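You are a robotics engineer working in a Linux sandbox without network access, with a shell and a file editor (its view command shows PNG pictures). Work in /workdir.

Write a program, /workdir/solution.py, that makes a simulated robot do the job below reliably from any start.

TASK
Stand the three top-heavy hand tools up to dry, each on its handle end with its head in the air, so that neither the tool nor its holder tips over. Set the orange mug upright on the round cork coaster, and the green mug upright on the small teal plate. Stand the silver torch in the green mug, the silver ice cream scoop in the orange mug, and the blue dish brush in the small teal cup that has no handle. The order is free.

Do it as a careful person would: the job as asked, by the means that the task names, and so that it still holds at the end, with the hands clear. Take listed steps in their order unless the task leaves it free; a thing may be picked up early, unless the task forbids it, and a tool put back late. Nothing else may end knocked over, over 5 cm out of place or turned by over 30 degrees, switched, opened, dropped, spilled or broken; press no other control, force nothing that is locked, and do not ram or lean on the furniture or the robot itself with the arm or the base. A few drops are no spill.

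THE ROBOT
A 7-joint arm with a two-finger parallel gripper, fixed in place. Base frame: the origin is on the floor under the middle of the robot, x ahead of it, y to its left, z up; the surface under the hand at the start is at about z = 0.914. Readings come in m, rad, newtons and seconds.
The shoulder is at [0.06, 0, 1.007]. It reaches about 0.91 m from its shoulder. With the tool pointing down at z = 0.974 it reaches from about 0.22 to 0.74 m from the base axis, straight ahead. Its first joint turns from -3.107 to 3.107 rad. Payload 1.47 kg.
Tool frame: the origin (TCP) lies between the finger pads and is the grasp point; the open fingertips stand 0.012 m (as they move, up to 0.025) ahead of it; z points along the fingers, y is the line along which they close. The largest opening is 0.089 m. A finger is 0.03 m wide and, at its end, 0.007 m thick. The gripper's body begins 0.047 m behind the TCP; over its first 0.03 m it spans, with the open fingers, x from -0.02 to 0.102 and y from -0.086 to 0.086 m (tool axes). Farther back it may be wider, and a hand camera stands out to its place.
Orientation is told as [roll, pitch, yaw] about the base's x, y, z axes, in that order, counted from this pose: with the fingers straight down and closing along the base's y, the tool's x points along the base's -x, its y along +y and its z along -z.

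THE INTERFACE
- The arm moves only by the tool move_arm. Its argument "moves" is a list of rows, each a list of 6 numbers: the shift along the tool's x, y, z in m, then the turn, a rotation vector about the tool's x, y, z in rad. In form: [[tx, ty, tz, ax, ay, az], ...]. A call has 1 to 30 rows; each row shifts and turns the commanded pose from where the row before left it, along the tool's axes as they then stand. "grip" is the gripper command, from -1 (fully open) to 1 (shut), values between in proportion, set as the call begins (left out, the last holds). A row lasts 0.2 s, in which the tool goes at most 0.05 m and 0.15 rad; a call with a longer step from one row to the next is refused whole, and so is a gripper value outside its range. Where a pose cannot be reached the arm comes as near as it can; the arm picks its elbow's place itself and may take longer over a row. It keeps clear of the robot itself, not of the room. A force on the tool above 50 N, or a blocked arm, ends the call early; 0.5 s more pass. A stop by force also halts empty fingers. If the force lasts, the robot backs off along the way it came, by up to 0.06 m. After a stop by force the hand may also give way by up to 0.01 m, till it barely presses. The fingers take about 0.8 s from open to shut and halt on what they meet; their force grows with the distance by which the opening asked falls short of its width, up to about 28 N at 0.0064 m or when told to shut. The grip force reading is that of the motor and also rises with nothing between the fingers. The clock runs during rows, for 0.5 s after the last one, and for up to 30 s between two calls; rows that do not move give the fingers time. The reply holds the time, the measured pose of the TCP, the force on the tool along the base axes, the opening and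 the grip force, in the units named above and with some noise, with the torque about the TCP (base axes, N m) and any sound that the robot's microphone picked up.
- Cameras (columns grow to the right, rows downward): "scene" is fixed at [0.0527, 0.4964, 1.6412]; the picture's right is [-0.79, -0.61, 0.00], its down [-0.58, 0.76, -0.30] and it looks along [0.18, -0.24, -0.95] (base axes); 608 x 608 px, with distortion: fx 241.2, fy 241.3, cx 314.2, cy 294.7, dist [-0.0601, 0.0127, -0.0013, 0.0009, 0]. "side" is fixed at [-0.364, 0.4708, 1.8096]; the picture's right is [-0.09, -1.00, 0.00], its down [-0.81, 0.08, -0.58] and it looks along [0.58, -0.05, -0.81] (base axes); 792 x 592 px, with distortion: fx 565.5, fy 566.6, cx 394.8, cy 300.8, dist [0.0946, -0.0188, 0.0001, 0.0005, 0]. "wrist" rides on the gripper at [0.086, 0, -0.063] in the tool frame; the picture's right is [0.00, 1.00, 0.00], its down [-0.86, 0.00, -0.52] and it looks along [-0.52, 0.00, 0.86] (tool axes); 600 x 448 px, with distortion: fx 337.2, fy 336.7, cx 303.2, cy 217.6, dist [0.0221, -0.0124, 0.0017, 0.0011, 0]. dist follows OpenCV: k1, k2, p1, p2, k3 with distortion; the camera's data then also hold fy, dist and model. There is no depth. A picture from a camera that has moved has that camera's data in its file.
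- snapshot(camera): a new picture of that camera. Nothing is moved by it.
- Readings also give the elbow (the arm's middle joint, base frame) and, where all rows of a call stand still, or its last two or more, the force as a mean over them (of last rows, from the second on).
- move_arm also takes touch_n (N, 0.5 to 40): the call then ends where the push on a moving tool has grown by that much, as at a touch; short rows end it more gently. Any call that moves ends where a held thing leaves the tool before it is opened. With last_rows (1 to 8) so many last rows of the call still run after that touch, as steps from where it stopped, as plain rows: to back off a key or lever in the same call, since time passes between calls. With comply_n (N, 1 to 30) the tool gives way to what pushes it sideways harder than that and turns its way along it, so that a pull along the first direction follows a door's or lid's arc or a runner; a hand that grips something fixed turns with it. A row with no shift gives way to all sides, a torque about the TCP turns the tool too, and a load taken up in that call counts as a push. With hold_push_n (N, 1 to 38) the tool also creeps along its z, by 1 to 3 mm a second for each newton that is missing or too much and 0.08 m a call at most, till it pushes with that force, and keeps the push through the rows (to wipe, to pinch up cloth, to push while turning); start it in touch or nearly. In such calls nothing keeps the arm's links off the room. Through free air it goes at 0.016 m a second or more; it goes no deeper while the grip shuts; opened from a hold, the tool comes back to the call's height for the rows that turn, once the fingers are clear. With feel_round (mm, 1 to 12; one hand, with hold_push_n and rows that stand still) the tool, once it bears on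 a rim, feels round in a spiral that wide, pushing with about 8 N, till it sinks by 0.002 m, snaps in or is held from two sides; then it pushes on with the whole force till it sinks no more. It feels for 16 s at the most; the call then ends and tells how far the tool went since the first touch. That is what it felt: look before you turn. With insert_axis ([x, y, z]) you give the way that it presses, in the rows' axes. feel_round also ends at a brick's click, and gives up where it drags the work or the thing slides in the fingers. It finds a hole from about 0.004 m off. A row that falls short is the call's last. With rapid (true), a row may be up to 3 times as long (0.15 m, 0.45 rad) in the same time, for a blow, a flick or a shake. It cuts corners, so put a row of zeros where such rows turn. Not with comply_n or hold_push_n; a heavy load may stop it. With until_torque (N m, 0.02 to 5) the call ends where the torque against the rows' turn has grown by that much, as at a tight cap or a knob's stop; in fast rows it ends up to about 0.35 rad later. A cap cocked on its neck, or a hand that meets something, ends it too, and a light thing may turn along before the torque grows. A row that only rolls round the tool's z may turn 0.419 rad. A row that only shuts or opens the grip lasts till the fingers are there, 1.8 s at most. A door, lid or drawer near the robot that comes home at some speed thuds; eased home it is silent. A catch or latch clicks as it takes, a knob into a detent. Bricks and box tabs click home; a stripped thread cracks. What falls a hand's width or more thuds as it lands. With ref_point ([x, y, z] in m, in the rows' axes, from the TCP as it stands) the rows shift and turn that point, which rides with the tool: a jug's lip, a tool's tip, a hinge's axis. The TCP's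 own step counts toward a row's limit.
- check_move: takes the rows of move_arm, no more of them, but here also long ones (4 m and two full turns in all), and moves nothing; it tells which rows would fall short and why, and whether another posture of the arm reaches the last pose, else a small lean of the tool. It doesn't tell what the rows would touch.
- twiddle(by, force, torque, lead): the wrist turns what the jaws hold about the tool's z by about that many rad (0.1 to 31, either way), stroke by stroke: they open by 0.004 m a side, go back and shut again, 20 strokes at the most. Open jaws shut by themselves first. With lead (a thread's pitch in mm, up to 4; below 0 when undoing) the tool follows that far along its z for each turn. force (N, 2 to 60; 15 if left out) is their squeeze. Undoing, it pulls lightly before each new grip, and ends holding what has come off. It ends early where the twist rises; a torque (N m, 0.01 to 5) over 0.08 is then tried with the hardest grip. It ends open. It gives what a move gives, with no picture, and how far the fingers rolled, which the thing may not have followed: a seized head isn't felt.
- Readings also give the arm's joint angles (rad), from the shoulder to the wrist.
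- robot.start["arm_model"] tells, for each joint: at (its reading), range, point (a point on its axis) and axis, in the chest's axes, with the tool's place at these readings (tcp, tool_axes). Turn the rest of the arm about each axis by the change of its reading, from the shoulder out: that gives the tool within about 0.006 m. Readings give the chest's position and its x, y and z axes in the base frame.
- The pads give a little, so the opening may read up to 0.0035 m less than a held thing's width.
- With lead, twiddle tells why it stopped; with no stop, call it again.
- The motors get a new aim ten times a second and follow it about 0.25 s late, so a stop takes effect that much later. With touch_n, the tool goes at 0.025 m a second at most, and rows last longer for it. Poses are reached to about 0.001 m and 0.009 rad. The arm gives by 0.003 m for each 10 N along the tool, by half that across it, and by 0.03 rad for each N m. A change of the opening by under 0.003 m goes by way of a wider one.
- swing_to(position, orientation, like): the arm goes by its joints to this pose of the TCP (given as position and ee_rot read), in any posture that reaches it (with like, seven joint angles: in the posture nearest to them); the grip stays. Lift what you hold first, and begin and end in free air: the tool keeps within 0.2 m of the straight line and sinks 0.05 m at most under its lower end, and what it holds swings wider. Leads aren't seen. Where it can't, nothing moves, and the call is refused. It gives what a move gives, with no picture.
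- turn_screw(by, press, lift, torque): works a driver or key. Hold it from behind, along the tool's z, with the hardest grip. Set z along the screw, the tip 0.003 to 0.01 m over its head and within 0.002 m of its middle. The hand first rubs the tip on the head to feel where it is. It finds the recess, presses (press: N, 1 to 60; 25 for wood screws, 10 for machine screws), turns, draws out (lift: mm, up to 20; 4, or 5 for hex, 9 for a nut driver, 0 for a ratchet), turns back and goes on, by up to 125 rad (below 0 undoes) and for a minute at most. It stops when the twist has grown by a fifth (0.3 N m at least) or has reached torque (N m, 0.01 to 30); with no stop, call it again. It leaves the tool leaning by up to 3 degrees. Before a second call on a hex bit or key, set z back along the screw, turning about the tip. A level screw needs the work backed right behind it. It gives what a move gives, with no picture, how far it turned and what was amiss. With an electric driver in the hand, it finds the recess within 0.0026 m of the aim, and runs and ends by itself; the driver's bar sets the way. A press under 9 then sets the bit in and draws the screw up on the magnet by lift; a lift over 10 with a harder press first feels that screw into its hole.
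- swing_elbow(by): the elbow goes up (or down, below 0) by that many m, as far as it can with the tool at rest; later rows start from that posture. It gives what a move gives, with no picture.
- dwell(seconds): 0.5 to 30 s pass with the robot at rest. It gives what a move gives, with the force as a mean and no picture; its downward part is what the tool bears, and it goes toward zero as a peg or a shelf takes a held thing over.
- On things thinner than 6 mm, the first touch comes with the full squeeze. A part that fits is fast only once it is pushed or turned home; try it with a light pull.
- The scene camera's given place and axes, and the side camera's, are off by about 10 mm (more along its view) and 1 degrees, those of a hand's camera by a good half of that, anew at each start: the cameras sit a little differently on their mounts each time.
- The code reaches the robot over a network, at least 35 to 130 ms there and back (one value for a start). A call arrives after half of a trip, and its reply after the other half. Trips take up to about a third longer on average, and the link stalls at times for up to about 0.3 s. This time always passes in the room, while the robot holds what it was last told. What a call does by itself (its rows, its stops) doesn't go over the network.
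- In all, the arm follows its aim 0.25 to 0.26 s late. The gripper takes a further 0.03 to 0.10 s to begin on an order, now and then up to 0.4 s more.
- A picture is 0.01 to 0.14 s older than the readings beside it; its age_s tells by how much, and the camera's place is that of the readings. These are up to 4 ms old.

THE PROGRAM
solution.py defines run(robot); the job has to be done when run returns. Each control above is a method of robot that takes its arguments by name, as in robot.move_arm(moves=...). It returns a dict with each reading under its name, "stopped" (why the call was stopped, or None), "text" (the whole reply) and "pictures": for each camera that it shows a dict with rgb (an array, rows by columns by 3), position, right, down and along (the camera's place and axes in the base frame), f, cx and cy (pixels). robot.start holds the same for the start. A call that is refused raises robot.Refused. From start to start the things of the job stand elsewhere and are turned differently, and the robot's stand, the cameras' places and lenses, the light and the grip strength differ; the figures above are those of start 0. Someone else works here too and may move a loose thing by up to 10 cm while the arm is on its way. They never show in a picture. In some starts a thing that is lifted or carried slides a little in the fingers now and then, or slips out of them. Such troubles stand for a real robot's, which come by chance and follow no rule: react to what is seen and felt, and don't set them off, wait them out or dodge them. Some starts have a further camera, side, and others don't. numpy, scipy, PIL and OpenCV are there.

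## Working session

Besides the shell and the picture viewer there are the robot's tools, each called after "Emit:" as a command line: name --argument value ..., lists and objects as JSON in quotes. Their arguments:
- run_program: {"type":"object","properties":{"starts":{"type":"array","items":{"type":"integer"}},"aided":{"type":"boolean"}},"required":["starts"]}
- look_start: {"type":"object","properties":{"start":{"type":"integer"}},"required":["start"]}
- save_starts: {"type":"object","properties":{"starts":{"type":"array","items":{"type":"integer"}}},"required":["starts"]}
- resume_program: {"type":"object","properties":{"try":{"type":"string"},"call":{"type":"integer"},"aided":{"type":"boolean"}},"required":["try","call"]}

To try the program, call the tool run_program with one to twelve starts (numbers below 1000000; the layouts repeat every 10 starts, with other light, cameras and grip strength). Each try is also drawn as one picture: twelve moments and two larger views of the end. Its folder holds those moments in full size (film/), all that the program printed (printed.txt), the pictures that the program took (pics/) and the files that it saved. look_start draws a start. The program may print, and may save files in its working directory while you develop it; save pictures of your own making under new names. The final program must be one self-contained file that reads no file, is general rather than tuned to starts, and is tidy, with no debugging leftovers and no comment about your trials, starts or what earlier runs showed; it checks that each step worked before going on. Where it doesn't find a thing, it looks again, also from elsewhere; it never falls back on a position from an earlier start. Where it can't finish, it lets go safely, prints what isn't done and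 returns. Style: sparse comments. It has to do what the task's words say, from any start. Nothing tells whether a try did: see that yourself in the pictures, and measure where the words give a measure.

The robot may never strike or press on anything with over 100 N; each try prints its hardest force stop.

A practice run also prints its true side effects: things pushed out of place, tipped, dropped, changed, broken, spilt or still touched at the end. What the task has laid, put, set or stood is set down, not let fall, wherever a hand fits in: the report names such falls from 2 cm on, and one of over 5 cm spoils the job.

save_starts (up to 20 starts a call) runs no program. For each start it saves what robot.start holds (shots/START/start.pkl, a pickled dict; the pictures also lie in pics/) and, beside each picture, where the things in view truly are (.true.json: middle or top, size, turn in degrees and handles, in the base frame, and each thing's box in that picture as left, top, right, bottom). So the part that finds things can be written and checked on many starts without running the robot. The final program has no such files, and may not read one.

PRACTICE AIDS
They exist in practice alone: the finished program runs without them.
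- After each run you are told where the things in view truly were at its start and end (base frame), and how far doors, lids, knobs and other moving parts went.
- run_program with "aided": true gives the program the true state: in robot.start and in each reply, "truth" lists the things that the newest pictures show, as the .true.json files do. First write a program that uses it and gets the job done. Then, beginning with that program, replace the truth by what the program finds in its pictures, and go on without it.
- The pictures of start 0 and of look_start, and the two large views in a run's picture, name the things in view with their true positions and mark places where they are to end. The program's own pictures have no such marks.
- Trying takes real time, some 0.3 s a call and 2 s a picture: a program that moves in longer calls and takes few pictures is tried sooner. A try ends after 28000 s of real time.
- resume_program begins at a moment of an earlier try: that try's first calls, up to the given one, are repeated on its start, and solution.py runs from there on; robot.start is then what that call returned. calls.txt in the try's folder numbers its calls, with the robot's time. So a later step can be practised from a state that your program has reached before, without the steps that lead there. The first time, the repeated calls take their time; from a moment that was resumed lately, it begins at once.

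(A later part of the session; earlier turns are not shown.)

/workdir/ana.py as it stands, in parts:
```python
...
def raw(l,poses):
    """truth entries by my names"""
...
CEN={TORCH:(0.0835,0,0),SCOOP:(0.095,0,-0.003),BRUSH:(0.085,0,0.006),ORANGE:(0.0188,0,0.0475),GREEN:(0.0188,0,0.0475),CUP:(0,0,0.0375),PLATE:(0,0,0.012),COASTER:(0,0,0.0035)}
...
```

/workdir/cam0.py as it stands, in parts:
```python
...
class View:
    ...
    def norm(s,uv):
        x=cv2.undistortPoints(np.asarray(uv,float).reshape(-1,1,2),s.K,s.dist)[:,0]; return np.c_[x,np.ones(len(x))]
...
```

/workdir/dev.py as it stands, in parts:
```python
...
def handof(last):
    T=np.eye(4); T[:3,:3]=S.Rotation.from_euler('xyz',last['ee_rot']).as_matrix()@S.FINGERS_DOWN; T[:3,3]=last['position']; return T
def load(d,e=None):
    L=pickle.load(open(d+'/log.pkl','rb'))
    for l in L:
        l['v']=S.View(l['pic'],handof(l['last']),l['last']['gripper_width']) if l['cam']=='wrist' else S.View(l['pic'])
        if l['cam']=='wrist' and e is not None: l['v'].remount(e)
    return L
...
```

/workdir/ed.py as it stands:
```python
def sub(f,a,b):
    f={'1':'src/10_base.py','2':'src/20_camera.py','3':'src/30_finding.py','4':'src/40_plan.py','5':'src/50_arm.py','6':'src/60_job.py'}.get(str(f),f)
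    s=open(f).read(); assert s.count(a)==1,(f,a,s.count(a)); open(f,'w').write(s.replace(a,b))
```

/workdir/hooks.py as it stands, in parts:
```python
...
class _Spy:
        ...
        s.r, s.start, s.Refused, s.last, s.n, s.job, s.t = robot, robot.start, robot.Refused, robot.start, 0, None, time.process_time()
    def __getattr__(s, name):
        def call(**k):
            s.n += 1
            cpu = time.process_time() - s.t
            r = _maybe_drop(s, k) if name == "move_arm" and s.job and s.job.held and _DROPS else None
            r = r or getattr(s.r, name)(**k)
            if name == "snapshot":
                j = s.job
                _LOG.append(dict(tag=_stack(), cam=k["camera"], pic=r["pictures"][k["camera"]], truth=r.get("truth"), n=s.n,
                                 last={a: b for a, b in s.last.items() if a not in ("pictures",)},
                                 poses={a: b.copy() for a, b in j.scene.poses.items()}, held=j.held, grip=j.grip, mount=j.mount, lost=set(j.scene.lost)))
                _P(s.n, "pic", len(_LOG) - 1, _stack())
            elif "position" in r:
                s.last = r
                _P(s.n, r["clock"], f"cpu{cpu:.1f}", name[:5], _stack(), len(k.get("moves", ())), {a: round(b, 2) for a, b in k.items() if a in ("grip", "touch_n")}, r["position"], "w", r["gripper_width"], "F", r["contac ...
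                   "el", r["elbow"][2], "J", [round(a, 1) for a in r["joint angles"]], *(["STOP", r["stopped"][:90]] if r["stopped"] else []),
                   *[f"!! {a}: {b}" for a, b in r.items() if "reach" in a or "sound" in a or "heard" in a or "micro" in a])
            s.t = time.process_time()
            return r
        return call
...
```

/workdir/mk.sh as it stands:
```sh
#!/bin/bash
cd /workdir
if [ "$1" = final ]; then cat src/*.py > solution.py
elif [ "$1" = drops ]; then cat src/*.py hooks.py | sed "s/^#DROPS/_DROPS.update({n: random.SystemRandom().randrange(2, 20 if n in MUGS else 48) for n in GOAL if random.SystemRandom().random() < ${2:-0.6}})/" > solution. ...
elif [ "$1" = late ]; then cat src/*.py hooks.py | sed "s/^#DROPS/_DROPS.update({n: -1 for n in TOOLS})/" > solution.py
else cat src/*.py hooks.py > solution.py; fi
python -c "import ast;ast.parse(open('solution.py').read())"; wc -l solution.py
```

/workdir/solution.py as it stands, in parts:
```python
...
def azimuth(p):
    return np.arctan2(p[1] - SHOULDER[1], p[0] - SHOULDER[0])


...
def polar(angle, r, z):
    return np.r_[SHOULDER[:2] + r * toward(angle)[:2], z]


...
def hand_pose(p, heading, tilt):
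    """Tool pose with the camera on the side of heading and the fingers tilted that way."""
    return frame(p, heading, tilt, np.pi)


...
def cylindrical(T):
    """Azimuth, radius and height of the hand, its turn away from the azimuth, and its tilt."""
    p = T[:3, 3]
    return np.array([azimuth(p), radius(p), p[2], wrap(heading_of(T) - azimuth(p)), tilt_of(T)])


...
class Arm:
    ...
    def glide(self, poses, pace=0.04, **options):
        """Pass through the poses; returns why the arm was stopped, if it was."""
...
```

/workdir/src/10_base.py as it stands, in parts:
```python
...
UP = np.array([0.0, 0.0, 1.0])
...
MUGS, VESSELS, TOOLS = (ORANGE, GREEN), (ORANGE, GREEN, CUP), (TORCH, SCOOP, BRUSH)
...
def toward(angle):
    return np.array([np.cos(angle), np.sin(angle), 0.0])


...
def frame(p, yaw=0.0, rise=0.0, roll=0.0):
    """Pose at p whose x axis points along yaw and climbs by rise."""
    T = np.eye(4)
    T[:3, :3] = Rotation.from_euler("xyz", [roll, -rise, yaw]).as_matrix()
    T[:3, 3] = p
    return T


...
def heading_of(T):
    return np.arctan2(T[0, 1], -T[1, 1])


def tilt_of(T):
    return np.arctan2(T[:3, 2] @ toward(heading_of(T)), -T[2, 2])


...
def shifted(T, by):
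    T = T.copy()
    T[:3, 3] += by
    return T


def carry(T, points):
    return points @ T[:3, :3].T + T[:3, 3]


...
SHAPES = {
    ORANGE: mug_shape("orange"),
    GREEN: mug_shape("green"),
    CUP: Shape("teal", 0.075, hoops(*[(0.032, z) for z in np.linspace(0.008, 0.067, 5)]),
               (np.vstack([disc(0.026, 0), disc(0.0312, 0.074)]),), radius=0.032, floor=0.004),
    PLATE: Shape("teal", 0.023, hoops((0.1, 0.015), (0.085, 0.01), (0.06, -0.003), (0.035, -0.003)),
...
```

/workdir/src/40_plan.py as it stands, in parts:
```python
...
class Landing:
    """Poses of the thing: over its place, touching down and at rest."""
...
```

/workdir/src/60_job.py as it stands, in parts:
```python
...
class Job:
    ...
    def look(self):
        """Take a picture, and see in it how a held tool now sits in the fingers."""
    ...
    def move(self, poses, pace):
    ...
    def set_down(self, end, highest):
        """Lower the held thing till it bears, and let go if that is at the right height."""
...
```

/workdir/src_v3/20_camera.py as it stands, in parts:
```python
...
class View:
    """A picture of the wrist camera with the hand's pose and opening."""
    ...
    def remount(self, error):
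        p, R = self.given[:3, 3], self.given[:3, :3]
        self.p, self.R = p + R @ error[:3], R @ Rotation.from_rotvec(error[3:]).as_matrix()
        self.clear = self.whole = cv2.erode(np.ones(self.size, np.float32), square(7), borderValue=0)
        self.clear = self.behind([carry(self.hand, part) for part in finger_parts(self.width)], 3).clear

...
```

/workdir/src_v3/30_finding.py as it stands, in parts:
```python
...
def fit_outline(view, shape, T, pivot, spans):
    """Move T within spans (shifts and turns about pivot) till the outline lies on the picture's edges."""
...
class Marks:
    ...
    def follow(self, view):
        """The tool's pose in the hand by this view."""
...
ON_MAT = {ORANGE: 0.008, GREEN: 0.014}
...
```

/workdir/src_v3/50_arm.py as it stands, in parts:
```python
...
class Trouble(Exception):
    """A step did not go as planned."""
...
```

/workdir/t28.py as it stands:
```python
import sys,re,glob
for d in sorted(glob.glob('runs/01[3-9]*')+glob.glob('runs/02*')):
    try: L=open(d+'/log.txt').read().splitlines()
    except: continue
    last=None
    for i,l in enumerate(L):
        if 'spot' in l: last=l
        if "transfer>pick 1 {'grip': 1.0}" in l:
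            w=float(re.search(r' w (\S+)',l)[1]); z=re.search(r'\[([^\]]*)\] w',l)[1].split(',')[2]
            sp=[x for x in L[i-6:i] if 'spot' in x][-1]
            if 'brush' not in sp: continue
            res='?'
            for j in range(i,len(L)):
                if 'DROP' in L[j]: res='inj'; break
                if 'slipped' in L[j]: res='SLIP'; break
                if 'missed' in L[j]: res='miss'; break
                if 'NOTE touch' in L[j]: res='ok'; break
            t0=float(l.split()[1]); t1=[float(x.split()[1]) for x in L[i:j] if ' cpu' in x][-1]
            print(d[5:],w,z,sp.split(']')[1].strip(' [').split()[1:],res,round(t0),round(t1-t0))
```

```bash
cd /workdir; python t28.py | tr -d "'[]," | paste - - 
```

```text
013_start31 0.0279  0.9453 0. 0. ok 148 24	013_start33 0.0279  0.9439 0. 0. ok 151 26
013_start34 0.0275  0.944 0. 0. ok 163 22	013_start36 0.0282  0.9445 0. 0. SLIP 155 16
013_start36 0.0154  0.945 3. -83. ok 194 22	013_start38 0.0282  0.9472 0. 0. SLIP 160 9
013_start38 0.0153  0.9451 7. 180. ok 331 25	013_start38 0.028  0.9454 7. -179. ok 380 22
013_start39 0.0277  0.9452 0. -0. ok 160 26	014_start40 0.0281  0.9459 0. 0. inj 189 11
014_start40 0.028  0.9451 0. 0. ok 226 23	014_start41 0.0277  0.9438 0. 0. ok 215 22
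014_start42 0.0279  0.9447 0. 0. inj 237 3	014_start42 0.028  0.9441 0. -0. ok 269 19
014_start43 0.0279  0.9444 0. 0. inj 189 3	014_start43 0.0273  0.944 3. -83. ok 230 53
014_start43 0.0283  0.9453 3. -91. ok 304 52	014_start43 0.0281  0.9446 3. -85. ok 379 53
014_start43 0.0273  0.9441 3. -89. ok 454 53	014_start43 0.0279  0.9436 3. -91. ok 529 54
014_start43 0.0277  0.9453 3. -89. ok 605 52	014_start44 0.0277  0.9433 0. 0. inj 190 2
014_start44 0.0284  0.9457 3. 83. ok 224 23	014_start45 0.0274  0.9439 0. 0. inj 217 1
014_start45 0.0282  0.9444 0. 0. ok 250 21	014_start46 0.028  0.9462 0. 0. inj 221 12
014_start46 0.0282  0.9459 7. 180. ok 258 53	014_start46 0.0284  0.9451 7. 180. ok 501 20
014_start47 0.0278  0.9463 0. 0. ok 222 20	015_start50 0.0279  0.9447 0. 0. ok 269 28
015_start51 0.0279  0.9441 0. 0. inj 184 2	015_start51 0.0284  0.9441 7. 180. ok 219 20
015_start52 0.0281  0.945 0. 0. inj 238 11	015_start52 0.0285  0.9453 3. 83. ok 274 20
015_start53 0.0277  0.9427 0. 0. ok 244 26	015_start55 0.0274  0.9445 0. 0. ok 262 20
015_start56 0.015  0.9446 0. 0. ok 274 13	015_start56 0.0149  0.9437 0. 0. ok 312 6
015_start56 0.0152  0.9441 0. 0. ok 342 6	015_start56 0.0152  0.9447 0. -0. ok 372 6
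015_start56 0.0153  0.9454 0. -0. ok 402 6	015_start56 0.0154  0.9449 0. 0. ok 433 6
015_start56 0.0152  0.9451 0. 0. ok 462 6	015_start58 0.0281  0.9458 0. 0. ok 227 20
015_start59 0.0277  0.9448 0. 0. ok 176 26	016_start61 0.0278  0.9442 0. 0. inj 226 2
016_start61 0.0274  0.9453 0. 0. ok 375 19	016_start62 0.0277  0.946 0. 0. inj 233 10
016_start62 0.0279  0.9452 0. 0. ok 267 20	016_start65 0.0279  0.9468 0. 0. ok 223 19
016_start66 0.028  0.9436 0. 0. inj 160 9	016_start66 0.0282  0.9447 0. 0. ok 192 20
016_start68 0.0281  0.9456 0. 0. ok 156 20	016_start69 0.0281  0.9443 0. -0. ok 178 23
017_start70 0.0273  0.9426 0. 0. inj 197 2	017_start70 0.0274  0.942 0. 0. ok 231 24
017_start71 0.0281  0.9455 0. 0. SLIP 298 6	017_start71 0.0289  0.9456 3. -83. inj 327 2
017_start71 0.0282  0.9447 0. 0. SLIP 357 5	017_start71 0.0281  0.9432 0. 0. ok 477 19
017_start73 0.0281  0.9452 0. 0. inj 216 3	017_start73 0.028  0.9449 7. 180. ok 260 19
017_start74 0.028  0.9436 0. 0. SLIP 159 6	017_start74 0.0276  0.9449 0. -0. ok 188 22
017_start77 0.0279  0.9444 0. 0. inj 229 2	017_start77 0.0286  0.9432 3. 83. ok 260 20
017_start78 0.0279  0.9464 0. 0. SLIP 185 8	017_start78 0.0287  0.9448 3. -83. inj 215 2
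017_start78 0.0283  0.9449 3. 83. ok 415 21	018_start81 0.0283  0.9453 0. 0. SLIP 214 12
018_start81 0.0287  0.944 3. -83. SLIP 302 5	018_start81 0.0279  0.9454 3. -83. SLIP 328 6
018_start81 0.0284  0.9449 7. 180. inj 355 9	018_start81 0.015  0.9445 3. -83. ok 392 9
018_start81 0.0283  0.945 3. -83. ok 423 20	018_start82 0.0279  0.9426 0. 0. inj 152 13
018_start82 0.0288  0.9458 3. 83. ok 268 24	018_start84 0.0276  0.9435 0. 0. inj 155 9
018_start84 0.0148  0.9427 0. 0. SLIP 235 7	018_start84 0.0151  0.945 3. 83. ok 278 20
018_start87 0.0278  0.9445 0. 0. inj 204 8	018_start87 0.0279  0.9446 0. 0. ok 282 19
019_start100 0.0276  0.9439 0. 0. SLIP 207 17	019_start100 0.0279  0.9474 7. 180. ok 242 7
019_start100 0.0281  0.9437 7. 180. ok 268 19	019_start101 0.0274  0.9445 0. 0. SLIP 165 9
019_start101 0.028  0.9442 0. 0. ok 252 20	019_start102 0.0275  0.9434 0. 0. ok 162 23
019_start103 0.0281  0.9445 0. 0. ok 169 26	019_start104 0.0279  0.9447 0. 0. ok 157 20
019_start105 0.028  0.9457 0. 0. SLIP 149 9	019_start105 0.0288  0.9443 3. -83. SLIP 177 6
019_start105 0.0281  0.9457 0. 0. ok 208 19	019_start106 0.028  0.9447 0. 0. ok 153 22
019_start107 0.028  0.944 0. 0. ok 197 20	019_start108 0.0  0.9443 0. 0. miss 214 1
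019_start108 0.0279  0.9461 0. 0. SLIP 232 8	019_start108 0.0277  0.9442 0. 0. ok 259 20
019_start109 0.0278  0.9448 0. -0. SLIP 164 7	019_start109 0.0276  0.9427 0. 0. ok 196 23
```

```bash
cd /workdir; sed -n 58,66p runs/019_start105/calls.txt | cut -c1-400; grep -n "^6[1-4] " runs/019_start105/log.txt | cut -c1-420; grep -n "^93 " runs/019_start100/log.txt | cut -c1-500
```

```text
58 142.0 s snapshot
59 147.4 s move_arm
60 148.6 s move_arm
61 148.7 s snapshot
62 150.8 s move_arm
63 150.8 s snapshot
64 157.6 s move_arm
65 157.7 s snapshot
66 160.4 s move_arm
85:61 pic 21 transfer>pick
87:62 150.8 cpu0.7 move_ transfer>pick 4 {} [0.4784, 0.2697, 0.981] w 0.028 F [0.1, -0.2, -0.7] el 1.2975 J [0.8, 0.0, -0.2, 2.0, 0.0, 1.1, -0.2]
88:63 pic 22 transfer>pick
91:64 157.6 cpu0.8 move_ transfer>deliver>seek>travel 25 {} [0.3943, 0.238, 1.1482] w 0.0 F [1.1, 0.3, -0.2] el 1.2408 J [0.6, -0.8, -0.0, 2.9, -0.3, -0.3, 0.2] STOP stopped in row 25: the held thing left the tool; the commanded pose is now the measured on
134:93 224.4 cpu0.4 move_ transfer>deliver>travel 12 {} [0.6718, 0.318, 1.1459] w 0.0 F [1.1, -1.7, -0.8] el 1.2838 J [0.4, 0.2, 0.1, 2.0, 0.0, -0.4, -0.0] STOP stopped in row 10: the held thing left the tool; the commanded pose is now the measured on !! heard: thud
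```

```bash
cd /workdir; cp solution.py keep_solution.py; cat src/*.py > solution.py; cat >> solution.py <<'E'

def run(robot):
    arm = Arm(robot); a = arm.hand.copy(); p = np.array([0.3943, 0.238, 1.1482])
    ca, cb = cylindrical(a), cylindrical(hand_pose(p, azimuth(p), 1.3))
    way = [hand_pose(polar(*c[:3]), c[0] + c[3], c[4]) for c in np.linspace(ca, cb, 10)]
    r = robot.dwell(seconds=20); print("dwell", r["gripper_width"], r["grip_force"])
    for k in range(20):
        s = arm.glide(way[1:] if k % 2 == 0 else way[-2::-1], 0.03)
        print(k, arm.width, s and s[:50], end="; ")
        if s: break
E
```

```text
(no output)
```

Emit:
resume_program --try "019_start105" --call 62

```text
start 105: the program ran to its end; ended at 187 s after 5 calls; force stops 0; side effects: none; picture: runs/020_start105/film.png
truly, at the start (base frame, m): mug middle [0.356, 0.446, 0.962], turned 112.0 degrees; cork coaster middle [0.399, 0.668, 0.917], turned -39.0 degrees; mug middle [0.521, 0.39, 0.962], turned -46.0 degrees; side plate middle [0.127, 0.706, 0.926], turned -45.0 degrees; torch middle [0.155, 0.438, 0.936], turned -45.0 degrees; dish brush middle [0.439, 0.235, 0.928], turned 44.0 degrees; brush cup top [0.577, 0.229, 0.918], turned -26.0 degrees; ice cream scoop middle [0.132, 0.524, 0.927], turned -45.0 degrees; mug top [0.363, 0.429, 0.92], turned 112.0 degrees
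truly, at the end (base frame, m): mug middle [0.39, 0.683, 0.968], turned 116.0 degrees; cork coaster middle [0.399, 0.667, 0.917], turned -39.0 degrees; mug middle [0.147, 0.704, 0.967], turned -5.0 degrees; side plate middle [0.127, 0.706, 0.926], turned -45.0 degrees; torch middle [0.155, 0.438, 0.936], turned -45.0 degrees; mug top [0.129, 0.705, 0.925], turned -5.0 degrees; dish brush middle [0.461, 0.195, 0.923], turned 31.0 degrees; brush cup top [0.577, 0.229, 0.918], turned -26.0 degrees; ice cream scoop middle [0.132, 0.524, 0.927], turned -45.0 degrees; mug top [0.399, 0.667, 0.927], turned 116.0 degrees; brush cup middle [0.577, 0.229, 0.952], turned -26.0 degrees
truly, parts that move: hand soap pump slides from 0 (shut) to 13 (open) mm: -0 at the start, -0 to -0 on the way, -0 at the end; milk frother on button slides from 0 (shut) to 2 (open) mm: -0 at the start, -0 to -0 on the way, -0 at the end; frother whisk turns from 0 (shut) to 360 (open) degrees: -0 at the start, -0 to -0 on the way, -0 at the end; pod drawer slides from 0 (shut) to 220 (open) mm: 0 at the start, 0 to 0 on the way, 0 at the end; left tip-out tray turns from 0 (shut) to 40 (open) degrees: -0 at the start, -0 to -0 on the way, -0 at the end
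dwell 0.0277 27.4
0 0.0277 None; 1 0.0277 None; 2 0.0277 None; 3 0.0 stopped in row 14: the held thing left the tool; t;
```

```bash
cd /workdir; for s in 103 104 106 107; do grep -B1 -A4 "pick 1 {'grip': 1.0}.*w 0.02[78]" runs/019_start$s/log.txt | grep "pick 4 {}" | cut -c1-100;  grep -A8 "pick 1 {'grip': 1.0}.*w 0.02[78]" runs/019_start$s/log.txt | grep "travel" | cut -c1-120; done
sed -i 's/p = np.array(\[0.3943, 0.238, 1.1482\])/p = polar(azimuth(a[:3, 3]), max(radius(a[:3, 3]), 0.42), 1.148)/; s/range(20)/range(40)/; s/dwell(seconds=20)/dwell(seconds=1)/' solution.py; tail -11 solution.py; grep -c "range(40)" solution.py
```

```text
71 171.7 cpu0.8 move_ transfer>pick 4 {} [0.4671, 0.1172, 0.98] w 0.0281 F [-0.3, -0.7, -0.1] el 1.3
73 173.2 cpu0.4 swing transfer>deliver>seek>travel 0 {} [0.4672, 0.1172, 0.9797] w 0.0281 F [-0.5, 0.2, -0.8] el 1.3033 
74 180.0 cpu0.2 move_ transfer>deliver>seek>travel 30 {} [0.5012, 0.1065, 1.0122] w 0.0276 F [-1.1, -0.7, 0.7] el 1.2941
68 158.7 cpu0.6 move_ transfer>pick 4 {} [0.1992, 0.2879, 0.9791] w 0.0279 F [-0.5, 0.1, 0.2] el 1.2
70 165.7 cpu0.5 move_ transfer>deliver>seek>travel 29 {} [0.386, 0.3611, 1.1465] w 0.0279 F [-0.1, 0.6, -0.4] el 1.2915 
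63 155.1 cpu0.6 move_ transfer>pick 4 {} [0.4888, 0.1488, 0.9793] w 0.028 F [-0.2, 0.4, -0.4] el 1.3
65 162.2 cpu0.5 move_ transfer>deliver>seek>travel 30 {} [0.4881, 0.3075, 1.064] w 0.028 F [0.0, -0.9, -0.5] el 1.301 J 
66 164.2 cpu0.0 move_ transfer>deliver>seek>travel 7 {} [0.4744, 0.3617, 1.1461] w 0.028 F [0.3, -0.1, -0.3] el 1.3054 J
87 199.1 cpu0.8 move_ transfer>pick 4 {} [0.3774, 0.255, 0.9797] w 0.028 F [-0.2, -0.4, 0.5] el 1.30
89 205.9 cpu0.4 move_ transfer>deliver>seek>travel 28 {} [0.4736, 0.1123, 1.1447] w 0.028 F [0.6, 0.1, 0.1] el 1.2616 J 
    Job(robot).work()

def run(robot):
    arm = Arm(robot); a = arm.hand.copy(); p = polar(azimuth(a[:3, 3]), max(radius(a[:3, 3]), 0.42), 1.148)
    ca, cb = cylindrical(a), cylindrical(hand_pose(p, azimuth(p), 1.3))
    way = [hand_pose(polar(*c[:3]), c[0] + c[3], c[4]) for c in np.linspace(ca, cb, 10)]
    r = robot.dwell(seconds=1); print("dwell", r["gripper_width"], r["grip_force"])
    for k in range(40):
        s = arm.glide(way[1:] if k % 2 == 0 else way[-2::-1], 0.03)
        print(k, arm.width, s and s[:50], end="; ")
        if s: break
1
```

Emit:
resume_program --try "019_start106" --call 63

```text
start 106: the program ran to its end; ended at 404 s after 41 calls; force stops 0; side effects: dish brush is still touched; picture: runs/021_start106/film.png
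truly, at the start (base frame, m): mug middle [0.39, 0.371, 0.962], turned 100.0 degrees; cork coaster middle [0.347, 0.575, 0.917], turned -134.0 degrees; mug middle [0.608, 0.474, 0.962], turned 158.0 degrees; side plate middle [0.106, 0.699, 0.926], turned -45.0 degrees; torch middle [0.126, 0.367, 0.936], turned 124.0 degrees; mug top [0.625, 0.467, 0.92], turned 158.0 degrees; dish brush middle [0.472, 0.195, 0.928], turned -71.0 degrees; brush cup top [0.505, 0.545, 0.918], turned -46.0 degrees; ice cream scoop middle [0.112, 0.517, 0.927], turned -45.0 degrees; brush cup middle [0.505, 0.545, 0.952], turned -46.0 degrees; stacking cup middle [0.5, 0.749, 1.202], turned -97.0 degrees; stacking cup middle [0.501, 0.748, 1.14], turned -94.0 degrees
truly, at the end (base frame, m): mug middle [0.342, 0.593, 0.968], turned 113.0 degrees; cork coaster middle [0.347, 0.575, 0.917], turned -134.0 degrees; mug middle [0.089, 0.693, 0.967], turned -157.0 degrees; side plate middle [0.106, 0.699, 0.926], turned -45.0 degrees; torch middle [0.126, 0.367, 0.936], turned 124.0 degrees; mug top [0.106, 0.7, 0.925], turned -157.0 degrees; dish brush middle [0.473, 0.196, 0.962], turned -71.0 degrees; brush cup top [0.505, 0.545, 0.918], turned -46.0 degrees; ice cream scoop middle [0.112, 0.517, 0.927], turned -45.0 degrees; mug top [0.349, 0.576, 0.927], turned 113.0 degrees; left tip-out tray middle [0.555, -0.09, 0.772], turned to -0.0 degrees (shut 0.0, open 40.0); brush cup middle [0.505, 0.545, 0.952], turned -46.0 degrees
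truly, parts that move: hand soap pump slides from 0 (shut) to 13 (open) mm: -0 at the start, -0 to -0 on the way, -0 at the end; clean or dirty sign turns from 0 (shut) to 180 (open) degrees: 0 at the start, 0 to 0 on the way, 0 at the end; pod drawer slides from 0 (shut) to 220 (open) mm: 0 at the start, 0 to 0 on the way, 0 at the end; left tip-out tray turns from 0 (shut) to 40 (open) degrees: -0 at the start, -0 to -0 on the way, -0 at the end
dwell 0.0275 27.3
0 0.0275 None; 1 0.0275 None; 2 0.0275 None; 3 0.0275 None; 4 0.0275 None; 5 0.0275 None; 6 0.0275 None; 7 0.0275 None; 8 0.0275 None; 9 0.0275 None; 10 0.0275 None; 11 0.0275 None; 12 0.0275 None; 13 0.0275 None; 14 0.0275 None; 15 0.0275 None; 16 0.0275 None; 17 0.0275 None; 18 0.0275 None; 19 0.0275 None; 20 0.0275 None; 21 0.0275 None; 22 0.0275 None; 23 0.0275 None; 24 0.0275 None; 25 0.0275 None; 26 0.0275 None; 27 0.0275 None; 28 0.0275 None; 29 0.0275 None; 30 0.0275 None; 31 0.0275 None; 32 0.0275 None; 33 0.0275 None; 34 0.0275 None; 35 0.0275 None; 36 0.0275 None; 37 0.0275 None; 38 0.0275 None; 39 0.0275 None;
```

Emit:
resume_program --try "019_start104" --call 68

```text
start 104: the program ran to its end; ended at 336 s after 41 calls; force stops 0; side effects: dish brush is still touched; picture: runs/022_start104/film.png
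truly, at the start (base frame, m): mug middle [0.395, 0.41, 0.962], turned 179.0 degrees; cork coaster middle [0.316, 0.551, 0.917], turned 112.0 degrees; mug middle [0.493, 0.587, 0.962], turned -178.0 degrees; side plate middle [0.061, 0.737, 0.926], turned -32.0 degrees; torch middle [0.085, 0.397, 0.936], turned 163.0 degrees; dish brush middle [0.223, 0.242, 0.928], turned 120.0 degrees; brush cup top [0.563, 0.393, 0.918], turned -48.0 degrees; ice cream scoop middle [0.139, 0.49, 0.927], turned -45.0 degrees; mug top [0.413, 0.41, 0.92], turned 179.0 degrees; brush cup middle [0.563, 0.393, 0.952], turned -48.0 degrees
truly, at the end (base frame, m): mug middle [0.298, 0.543, 0.968], turned -164.0 degrees; cork coaster middle [0.316, 0.551, 0.917], turned 112.0 degrees; mug middle [0.045, 0.725, 0.967], turned -146.0 degrees; side plate middle [0.061, 0.737, 0.926], turned -32.0 degrees; torch middle [0.085, 0.397, 0.936], turned 163.0 degrees; mug top [0.061, 0.735, 0.925], turned -146.0 degrees; dish brush middle [0.226, 0.245, 0.96], turned 120.0 degrees; brush cup top [0.563, 0.393, 0.918], turned -48.0 degrees; ice cream scoop middle [0.139, 0.49, 0.927], turned -45.0 degrees; mug top [0.316, 0.548, 0.927], turned -164.0 degrees; brush cup middle [0.563, 0.393, 0.952], turned -48.0 degrees
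truly, parts that move: hand soap pump slides from 0 (shut) to 13 (open) mm: -0 at the start, -0 to -0 on the way, -0 at the end; milk frother on button slides from 0 (shut) to 2 (open) mm: -0 at the start, -0 to -0 on the way, -0 at the end; frother whisk turns from 0 (shut) to 360 (open) degrees: -0 at the start, -0 to -0 on the way, -0 at the end; pod drawer slides from 0 (shut) to 220 (open) mm: 0 at the start, 0 to 0 on the way, 0 at the end
dwell 0.0278 27.7
0 0.0278 None; 1 0.0278 None; 2 0.0278 None; 3 0.0278 None; 4 0.0278 None; 5 0.0278 None; 6 0.0278 None; 7 0.0278 None; 8 0.0278 None; 9 0.0278 None; 10 0.0278 None; 11 0.0278 None; 12 0.0278 None; 13 0.0278 None; 14 0.0278 None; 15 0.0278 None; 16 0.0278 None; 17 0.0278 None; 18 0.0278 None; 19 0.0278 None; 20 0.0278 None; 21 0.0278 None; 22 0.0278 None; 23 0.0278 None; 24 0.0278 None; 25 0.0278 None; 26 0.0278 None; 27 0.0278 None; 28 0.0278 None; 29 0.0278 None; 30 0.0278 None; 31 0.0278 None; 32 0.0278 None; 33 0.0278 None; 34 0.0278 None; 35 0.0278 None; 36 0.0282 None; 37 0.0282 None; 38 0.0282 None; 39 0.0282 None;
```

```bash
cd /workdir; python - <<'E'
from ed import sub
sub(3,'''def coarse(image):''','''def hanging(view, name, T):
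    """The pose of a held mug by its rim, as it may have slid down or along between the pads."""
    fit = fit_outline(view, SHAPES[name], shifted(T, -0.008 * UP), frame(T[:3, 3], heading_of(view.hand)),
                      [0.018, 0.005, 0.024, 0, 0, 0])
    return fit.pose if fit.match > LIKELY else T


def coarse(image):''')
sub(3,'''LIKELY, SURE = 0.5, 0.75
ON_MAT''','''ON_MAT''')
sub(3,'''CELL = 0.003
''','''CELL = 0.003
LIKELY, SURE = 0.5, 0.75
''')
E
./mk.sh; cat dev.py | head -30; cat > t29.py <<'E'
from ana import *
import time
for d in sorted(glob.glob('runs/01[3-9]*')):
    L=pickle.load(open(d+'/log.pkl','rb')); out=[]
    for i,l in enumerate(L):
        n=l['held']
        if n not in MUGS or l['last']['gripper_width']<0.002: continue
        v=View(l['pic'],handof(l['last']),l['last']['gripper_width']); v.remount(L[-1]['mount'])
        T=v.hand@l['grip']; F=frame(T[:3,3],heading_of(v.hand))
        fit=fit_outline(v,SHAPES[n],shifted(T,-0.008*UP),F,[0.018,0.005,0.024,0,0,0])
        t=raw(l,{**l['poses'],n:T}).get(n)
        e=F[:3,:3].T@(fit.pose-T)[:3,3]*1000
        s=f'{n[0]}{fit.match:.2f} {e[0]:.0f},{e[1]:.0f},{e[2]:.0f}'
        if t:
            et=F[:3,:3].T@(np.array(t['centre'])-0.0188*toward(np.radians(t['yaw']))-T[:3,3]-0.0475*UP)*1000
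            s+=f' ({et[0]:.0f},{et[1]:.0f},{et[2]:.0f} t{t["tilt"]})'
        if fit.match<0.8 or np.linalg.norm(e)>4 or t and np.linalg.norm(e-et)>4: out.append(s+f' w{l["last"]["gripper_width"]*1000:.0f}')
        else: out.append('.')
    print(d[5:],*out)
E
python t29.py
```

```text
1771 solution.py
import glob, pickle, types, sys, time, numpy as np, cv2
from mont import mont
def build(extra=''):
    return ''.join(open(f).read() for f in sorted(glob.glob('/workdir/src/*.py')))
S=types.ModuleType('S'); sys.modules['S']=S; exec(compile(build(),'S','exec'),S.__dict__)
def handof(last):
    T=np.eye(4); T[:3,:3]=S.Rotation.from_euler('xyz',last['ee_rot']).as_matrix()@S.FINGERS_DOWN; T[:3,3]=last['position']; return T
def load(d,e=None):
    L=pickle.load(open(d+'/log.pkl','rb'))
    for l in L:
        l['v']=S.View(l['pic'],handof(l['last']),l['last']['gripper_width']) if l['cam']=='wrist' else S.View(l['pic'])
        if l['cam']=='wrist' and e is not None: l['v'].remount(e)
    return L
NM={'cork coaster':S.COASTER,'side plate':S.PLATE,'torch':S.TORCH,'dish brush':S.BRUSH,'ice cream scoop':S.SCOOP,'brush cup':S.CUP}
def truth(T):
    out={}; m=0
    for t in T:
        if t['name']=='brush cup' and 'top' in t: out[S.CUP]=S.frame(np.r_[t['top'][:2],t['top'][2]-0.004]); continue
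        if 'centre' not in t or 'size' not in t: continue
        c=np.array(t['centre']); y=np.radians(t['yaw']); h=S.toward(y)
        if t['name']=='mug':
            out[S.MUGS[m]]=S.frame(np.r_[(c-0.0188*h)[:2],t['foot_top_z'][0]],y); m+=1
        elif t['name'] in NM and t['name']!='brush cup':
            n=NM[t['name']]
            if n in S.TOOLS:
                z,r=S.SHAPES[n].rest; out[n]=S.frame(np.r_[(c-h*t['size'][0]/2)[:2],t['foot_top_z'][0]+z],y,r)
            else: out[n]=S.frame(np.r_[c[:2],t['foot_top_z'][0]])
    return out
013_start31 g0.75 -1,0,2 (-0,-1,0 t1) w13 . o0.78 1,0,2 (1,-1,0 t0) w13 o0.77 1,-0,2 (2,-0,-1 t0) w13
013_start33 . . o0.79 -3,1,1 (-1,1,0 t1) w9 o0.78 -3,3,-1 (-0,1,-1 t3) w9
013_start34 g0.73 -2,-1,3 (-2,-0,-0 t1) w12 . o0.77 -1,-1,2 (-1,1,-0 t1) w12 o0.76 -1,-1,1 (-1,-1,-0 t0) w12
013_start36 . . . o0.78 1,-1,1 (0,-1,-1 t0) w12
013_start38 . . . .
013_start39 . . o0.75 -1,-0,2 (0,-1,-0 t0) w13 o0.80 -1,-1,3 (0,-0,0 t0) w13
014_start40 g0.73 1,-1,2 (1,-1,-0 t0) w11 g0.76 1,2,-4 (4,-0,-1 t5) w11 . . . .
014_start41 g0.76 2,-1,2 (1,-0,0 t0) w13 . . . . o0.79 1,-1,2 (1,-0,-0 t1) w12 .
014_start42 . . . . . . .
014_start43 g0.76 -1,-0,2 (0,-1,-0 t0) w13 . . o0.84 -4,2,2 (-2,2,-0 t1) w10 o0.80 -4,2,1 (-1,0,0 t1) w10
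014_start44 g0.72 1,-2,2 (2,-0,-0 t1) w12 . . o0.79 0,-1,1 (-1,-0,-1 t1) w12 o0.74 -0,-2,1 (-0,-1,0 t0) w12
014_start45 o0.75 0,-1,2 (1,-1,-1 t1) w13 . . o0.68 -0,-0,1 (0,-0,-0 t1) w12 o0.76 1,-0,2 (1,-0,-1 t0) w12
014_start46 . . . . . .
014_start47 . . . . .
015_start50 g0.77 -0,-3,1 (-1,-1,0 t1) w12 . . . . .
015_start51 . g0.77 -1,-1,2 (-1,-1,-0 t1) w13 . o0.66 1,-1,2 (1,-0,-0 t0) w12 o0.77 1,-1,1 (1,-0,0 t0) w12
015_start52 . . . . . . .
015_start53 . . . o0.11 17,4,14 (0,-70,-0 t4) w10 o0.73 -3,-0,11 (5,-0,1 t9) w11 o0.76 -3,-1,10 (5,-1,2 t9) w11 o0.74 1,-2,1 (1,-1,0 t0) w13 .
015_start55 o0.60 1,-2,1 (1,0,-0 t1) w12 . o0.75 -0,-3,2 (-27,161,-23 t89) w13 o0.77 -1,-2,3 (-52,107,-31 t89) w13
015_start56 . . . .
015_start58 . g0.76 -0,-1,-2 (4,1,-1 t5) w11 g0.76 0,-1,-1 (4,0,-1 t5) w11 . . .
015_start59 . . . . .
016_start61 g0.68 3,-1,2 (2,-0,0 t1) w13 . . . . o0.79 2,-1,2 (1,-0,-0 t0) w12
016_start62 . . . . .
016_start65 o0.76 -0,-1,2 (0,0,-0 t1) w13 . . . . .
016_start66 o0.74 4,-1,1 (4,0,-0 t1) w12 o0.80 3,-2,1 (4,-1,-0 t1) w12 g0.76 -0,-1,2 (0,-1,0 t0) w13 .
016_start68 . . . .
016_start69 . g0.79 -1,1,1 (-1,-0,-0 t1) w12 g0.79 -0,1,2 (-0,0,-0 t1) w12 . .
017_start70 g0.77 -1,-1,2 (-1,-0,-0 t1) w12 g0.78 -1,-1,-0 (-0,-1,-1 t3) w11 . . .
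017_start71 g0.77 1,-1,2 (2,0,-0 t0) w13 o0.68 1,-0,1 (2,0,0 t1) w12 o0.66 1,-1,1 (2,-1,-1 t0) w12 g0.80 1,-1,-9 (1,-0,-10 t1) w11 g0.80 2,3,-15 (5,1,-12 t4) w10 g0.93 5,5,-21 (10,2,-14 t7) w9 g0.91 5,6,-21 (11,2,-14 t7) w9 o0.52 -3,-1,8 (6,-0,2 t8) w12 o0.83 -0,5,-3 (6,-1,2 t8) w12 . .
017_start73 g0.78 -1,-2,2 (1,-0,-1 t1) w13 g0.77 -0,-3,2 (1,-0,-0 t0) w13 . . o0.71 -1,-2,2 (1,-1,-0 t1) w12 . o0.71 -2,-2,1 (-0,-0,-0 t0) w13
017_start74 g0.74 1,-2,2 (1,-1,-0 t1) w12 g0.72 0,-1,-1 (3,-0,-2 t3) w11 o0.72 -0,-1,1 (1,-1,-0 t1) w11 o0.73 0,0,-3 (3,-0,-3 t4) w11
017_start77 . . . . . .
017_start78 . . . . .
018_start81 g0.69 -0,1,-8 (1,1,-11 t1) w11 g0.85 1,1,-8 (1,-0,-11 t1) w11 o0.79 1,2,-19 (2,2,-23 t2) w6 o0.92 1,3,-21 (2,2,-24 t2) w6 o0.93 1,3,-21 (2,2,-24 t2) w6 o1.00 1,3,-32 (2,-0,-35 t5) w4 . .
018_start82 . . . .
018_start84 . g0.75 -1,2,-5 (3,-1,-4 t5) w12 o0.78 -2,-1,1 (-0,-1,-1 t1) w12 o0.76 -2,-2,1 (-0,-1,0 t1) w12
018_start87 . g0.73 -0,-2,2 (-1,-1,-1 t1) w12 . .
019_start100 g0.76 -1,1,1 w11 g0.78 1,3,-4 w11 . .
019_start101 . . o0.79 1,-2,1 w13 o0.80 1,-2,2 w13
019_start102 . . . .
019_start103 . . . o0.74 -1,-1,2 w11
019_start104 g0.77 -1,-2,2 w12 . o0.76 -2,-1,1 w12 o0.77 -2,-2,1 w12
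019_start105 o0.68 -0,-1,2 w12 . . .
019_start106 . . g0.77 1,-2,2 w13 .
019_start107 g0.78 -2,-1,2 w14 g0.79 -2,-0,2 w14 . .
019_start108 g0.86 2,-2,-24 w5 g0.86 3,-2,-25 w5 g0.88 3,-2,-29 w4 g0.88 3,-2,-29 w4 . .
019_start109 . g0.55 -2,-0,1 w10 o0.65 2,-2,2 w13 .
```

```bash
cd /workdir; cat > t30.py <<'E'
from ana import *
# true slides of held tools between pictures, in hand axes, against the tracked ones
for d in sorted(glob.glob('runs/01[3-8]*')):
    L=pickle.load(open(d+'/log.pkl','rb')); prev=None
    for i,l in enumerate(L):
        n=l['held']
        if n not in TOOLS or l['last']['gripper_width']<0.005: prev=None; continue
        H=handof(l['last']); t=raw(l,l['poses']).get(n)
        if not t: continue
        c=H[:3,:3].T@(t['centre']-H[:3,3])*1000
        g=l['seen_grip'] if l.get('seen_grip') is not None else l['grip']
        b=carry(g,np.array(CEN[n]))*1000
        if prev is None: prev=carry(l['grip'],np.array(CEN[n]))*1000
        if np.linalg.norm(c-prev)>6: print(d[5:],i,n[:5],l['tag'][-12:],'tilt %.1f'%tilt_of(H),'slide',(c-prev).round(),'err',(c-b).round(),'marks',l.get('seen_grip') is not None)
        prev=c
E
python t30.py
```

```text
013_start34 34 ice c ransfer>pick tilt 0.1 slide [-6. -0.  2.] err [  6.   0. -21.] marks True
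014_start40 33 dish  deliver>seek tilt 1.3 slide [-5. -1. 20.] err [-0. -0. -4.] marks True
014_start42 48 ice c deliver>seek tilt 1.4 slide [ 2.  0. 12.] err [ 0.  0. -3.] marks True
014_start42 49 ice c sfer>deliver tilt 1.1 slide [ 8. -0.  2.] err [-0. -0. -4.] marks True
014_start44 44 ice c deliver>seek tilt 1.3 slide [1. 1. 8.] err [ 0. -1. -4.] marks True
014_start46 58 ice c ransfer>pick tilt 0.1 slide [ 9.  0. -6.] err [ 9.  0. -6.] marks False
014_start47 41 ice c ransfer>pick tilt 0.1 slide [ 1.  1. 10.] err [-0.  1. -4.] marks True
015_start53 66 ice c ransfer>pick tilt 0.1 slide [ 1. -0. 11.] err [-1.  0. -1.] marks True
015_start59 107 ice c ransfer>pick tilt 0.1 slide [ 5.  1. 13.] err [ 5.  1. 13.] marks False
016_start68 61 ice c deliver>seek tilt 1.4 slide [-0.  1.  6.] err [-1.  1. -1.] marks True
017_start73 51 torch ransfer>pick tilt 0.1 slide [82. -1.  5.] err [82. -1.  5.] marks True
017_start73 64 ice c ransfer>pick tilt 0.1 slide [-1.  1.  7.] err [-1.  1.  6.] marks True
017_start74 66 ice c deliver>seek tilt 1.5 slide [ 1. -1.  8.] err [ 4. -0. 10.] marks True
017_start78 62 ice c ransfer>pick tilt 0.3 slide [ 0. -0. 13.] err [-1.  0. -5.] marks True
017_start78 63 ice c deliver>seek tilt 1.2 slide [ 2.  0. 10.] err [1. 0. 7.] marks True
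018_start81 84 torch ransfer>pick tilt 1.2 slide [-34.  -1.   9.] err [-33.  -1.   9.] marks True
018_start84 55 ice c ransfer>pick tilt 0.1 slide [ 1.  1. 11.] err [-0.  1. -0.] marks True
018_start84 61 ice c ransfer>pick tilt 0.1 slide [ 0. -0. 12.] err [-1.  0. -2.] marks True
018_start84 62 ice c deliver>seek tilt 1.1 slide [3. 0. 7.] err [-2.  1. -1.] marks True
018_start87 40 torch ransfer>pick tilt 0.1 slide [  7.   1. -13.] err [  7.   1. -13.] marks False
```

```bash
cd /workdir; python - <<'E'
from ed import sub
sub(3,'''    return fit.pose if fit.match > LIKELY else T
''','''    return fit.pose if fit.match > LIKELY and fit.pose[2, 3] < T[2, 3] - 0.005 else T
''')
sub(3,'''as it may have slid down or along between the pads."""''','''if that shows it to have slid down between the pads."""''')
sub(6,'''see in it how a held tool now sits''','''see in it how a held thing now sits''')
sub(6,'''        if self.held:
            self.grip = self.marks.follow(self.view) if self.marks else self.grip
''','''        if self.held in MUGS:
            self.grip = np.linalg.inv(hand) @ hanging(self.view, self.held, hand @ self.grip)
        if self.held:
            self.grip = self.marks.follow(self.view) if self.marks else self.grip
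''')
sub(6,'''        self.held = name
        self.move([shifted(self.arm.hand, 0.035 * UP)], 0.015)
        self.look()
''','''        self.held, rest = name, self.arm.hand @ self.grip
        self.move([shifted(self.arm.hand, 0.035 * UP)], 0.015)
        self.look()
        if name in MUGS and (self.arm.hand @ self.grip - rest)[2, 3] < 0.018:
            self.set_down(Landing(shifted(rest, 0.018 * UP), rest, rest, 0), 0.018)
            raise Trouble(f"the {name} slid down in the fingers")
''')
sub(6,'''            if name in TOOLS:
                self.look()
            if self.set_down''','''            self.look()
            if self.set_down''')
E
./mk.sh
```

```text
1775 solution.py
```

Emit:
resume_program --try "019_start108" --call 0

```text
refused: call: 1 to 221 in that try
```

```bash
cd /workdir; python - <<'E'
from ed import sub
sub('hooks.py','''    def __getattr__(s, name):''','''        if "wrist" not in s.start.get("pictures", {}): s.start = dict(s.start, pictures=robot.snapshot(camera="wrist")["pictures"])
    def __getattr__(s, name):''')
E
./mk.sh
```

```text
1776 solution.py
```

Emit:
resume_program --try "019_start108" --call 1 --aided true

```text
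start 108: the program ran to its end; ended at 324 s after 159 calls; force stops 0; side effects: none; picture: runs/023_start108/film.png
truly, at the start (base frame, m): mug middle [0.466, 0.395, 0.962], turned -57.0 degrees; cork coaster middle [0.409, 0.547, 0.917], turned 167.0 degrees; mug middle [0.662, 0.496, 0.962], turned -56.0 degrees; side plate middle [-0.006, 0.655, 0.926], turned 130.0 degrees; torch middle [0.153, 0.376, 0.936], turned -21.0 degrees; mug top [0.652, 0.512, 0.92], turned -56.0 degrees; dish brush middle [0.482, 0.117, 0.928], turned -4.0 degrees; brush cup top [0.356, 0.34, 0.918], turned 98.0 degrees; ice cream scoop middle [0.141, 0.568, 0.927], turned 34.0 degrees; mug top [0.456, 0.411, 0.92], turned -57.0 degrees; brush cup middle [0.356, 0.34, 0.952], turned 98.0 degrees
truly, at the end (base frame, m): mug middle [0.423, 0.535, 0.968], turned -42.0 degrees; cork coaster middle [0.409, 0.547, 0.917], turned 167.0 degrees; mug middle [0.008, 0.661, 0.967], turned 10.0 degrees; side plate middle [-0.006, 0.655, 0.926], turned 130.0 degrees; torch middle [-0.016, 0.673, 1.009], turned 95.0 degrees; mug top [-0.011, 0.657, 0.925], turned 10.0 degrees; dish brush middle [0.368, 0.358, 0.997], turned 50.0 degrees; brush cup top [0.356, 0.34, 0.918], turned 98.0 degrees; ice cream scoop middle [0.427, 0.563, 1.007], turned 40.0 degrees; mug top [0.408, 0.547, 0.927], turned -42.0 degrees; brush cup middle [0.356, 0.34, 0.952], turned 98.0 degrees
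truly, parts that move: coffee maker brew button slides from 0 (shut) to 2 (open) mm: -0 at the start, -0 to -0 on the way, -0 at the end; milk frother on button slides from 0 (shut) to 2 (open) mm: -0 at the start, -0 to -0 on the way, -0 at the end; pod drawer slides from 0 (shut) to 220 (open) mm: 0 at the start, 0 to 0 on the way, 0 at the end; coffee maker power button slides from 0 (shut) to 2 (open) mm: -0 at the start, -0 to -0 on the way, -0 at the end; coffee maker lid turns from 0 (shut) to 62 (open) degrees: -0 at the start, -0 to -0 on the way, -0 at the end; frother whisk turns from 0 (shut) to 360 (open) degrees: -0 at the start, -0 to -0 on the way, -0 at the end
Trouble: the green mug slid down in the fingers
```

```bash
cd /workdir; python ana.py 023 | grep -v "row 1$"; grep -v route runs/023_start108/log.txt | cut -c1-220 | sed 's/ el .* J \[[^]]*\]//; s/cpu[0-9.]* move_//' | sed -n 34,66p
```

```text
== runs/023_start108
  9 pick held green  err(hand) [-13.   2.  21.] tilt 2 1 w 0.005
  16 deliver>seek held green  err(hand) [ 2. -0.  5.] tilt 8 0 w 0.0104
  17 deliver held green  err(hand) [ 2. -1.  6.] tilt 8 1 w 0.0104
  21 transfer>pick>approach MOVED orange [0.054 0.049 0.   ] yaw 6.0 tilt 0 since 20
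   TROUBLE the green mug slid down in the fingers transfer>pick
   touch ['2', '6', '1', ' -3', '-2', 'c -4'] min elbow 1.1983 pics 58 clock 323.4 ['END cpu 70'] min in_hand 0.55
   end orang 1/0, green 5/0, dish  22/58, ice c 24/54, torch 16/71
24 67.4  transfer>pick 4 {'touch_n': 4} [0.6246, 0.5372, 1.0001] w 0.036 F [-0.9, 0.4, -1.2]
25 68.5  transfer>pick 1 {'grip': 1.0} [0.6252, 0.5368, 1.0012] w 0.0123 F [1.7, -0.9, 0.1]
26 69.9  transfer>pick 4 {} [0.6246, 0.5347, 1.0297] w 0.005 F [0.2, -0.8, -4.9]
27 pic 9 transfer>pick
28 70.9  transfer>pick>set_down 2 {} [0.6213, 0.5389, 1.0508] w 0.005 F [0.5, -0.3, -4.2]
29 72.8  transfer>pick>set_down 3 {'touch_n': 2.5} [0.6227, 0.5377, 1.0282] w 0.005 F [-0.9, -0.7, -2.5] STOP stopped in row 2: the force on the tool changed 
NOTE touch green 2
30 74.0  transfer>pick>set_down>let_go 1 {'grip': 0.19} [0.6223, 0.537, 1.0292] w 0.0358 F [0.6, 0.0, -0.3]
31 75.5  transfer>pick>set_down>let_go 5 {} [0.6211, 0.5374, 1.0984] w 0.0358 F [-0.5, -0.2, 0.0]
32 pic 10 transfer>pick>set_down>let_go
TROUBLE the green mug slid down in the fingers transfer>pick
33 pic 11 recover
34 78.3  find>seek>travel 10 {} [0.5328, 0.4106, 1.1674] w 0.0358 F [0.3, -0.6, 0.0]
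35 pic 12 find>seek
   spot green mug 0.94 [0.65  0.517 0.914] [-63.  -0.   0.]
36 86.1  transfer>find>seek>travel 4 {} [0.5328, 0.4138, 1.1671] w 0.0358 F [0.2, -0.3, 0.1]
37 pic 13 transfer>find>seek
   spot green mug 0.92 [0.65  0.516 0.914] [-63.  -0.   0.]
38 89.2  transfer>pick>approach>hover>travel 11 {} [0.6251, 0.542, 1.0707] w 0.0358 F [0.3, -0.2, 0.2]
39 pic 14 transfer>pick>approach
   spot green mug 0.76 [0.651 0.515 0.914] [-63.  -0.   0.]
40 92.9  transfer>pick 4 {'touch_n': 4} [0.6242, 0.5398, 1.0006] w 0.0358 F [-0.5, 0.7, -0.6]
41 94.1  transfer>pick 1 {'grip': 1.0} [0.6244, 0.5393, 1.0008] w 0.012 F [-0.6, -0.3, 0.9]
42 95.4  transfer>pick 4 {} [0.6245, 0.5401, 1.0347] w 0.0118 F [0.8, 0.3, -2.6]
43 pic 15 transfer>pick
44 102.5  transfer>deliver>seek>travel 30 {} [0.076, 0.533, 1.0805] w 0.0104 F [0.0, 0.3, -3.1]
45 103.4  transfer>deliver>seek>travel 2 {} [0.0762, 0.5328, 1.0804] w 0.0104 F [-0.4, -0.6, -2.3]
46 pic 16 transfer>deliver>seek
   spot teal plate 0.59 [-0.006  0.652  0.914] [0. 0. 0.]
47 107.3  transfer>deliver>travel 10 {} [-0.0392, 0.643, 1.0411] w 0.0104 F [0.2, 0.2, -3.8]
48 pic 17 transfer>deliver
49 108.4  transfer>deliver>set_down 2 {} [-0.0398, 0.6438, 1.041] w 0.0104 F [0.2, 0.4, -3.0]
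50 110.5  transfer>deliver>set_down 3 {'touch_n': 2.5} [-0.039, 0.6452, 1.0122] w 0.0104 F [0.3, 0.2, -2.5] STOP stopped in row 1: the force on the tool change
```

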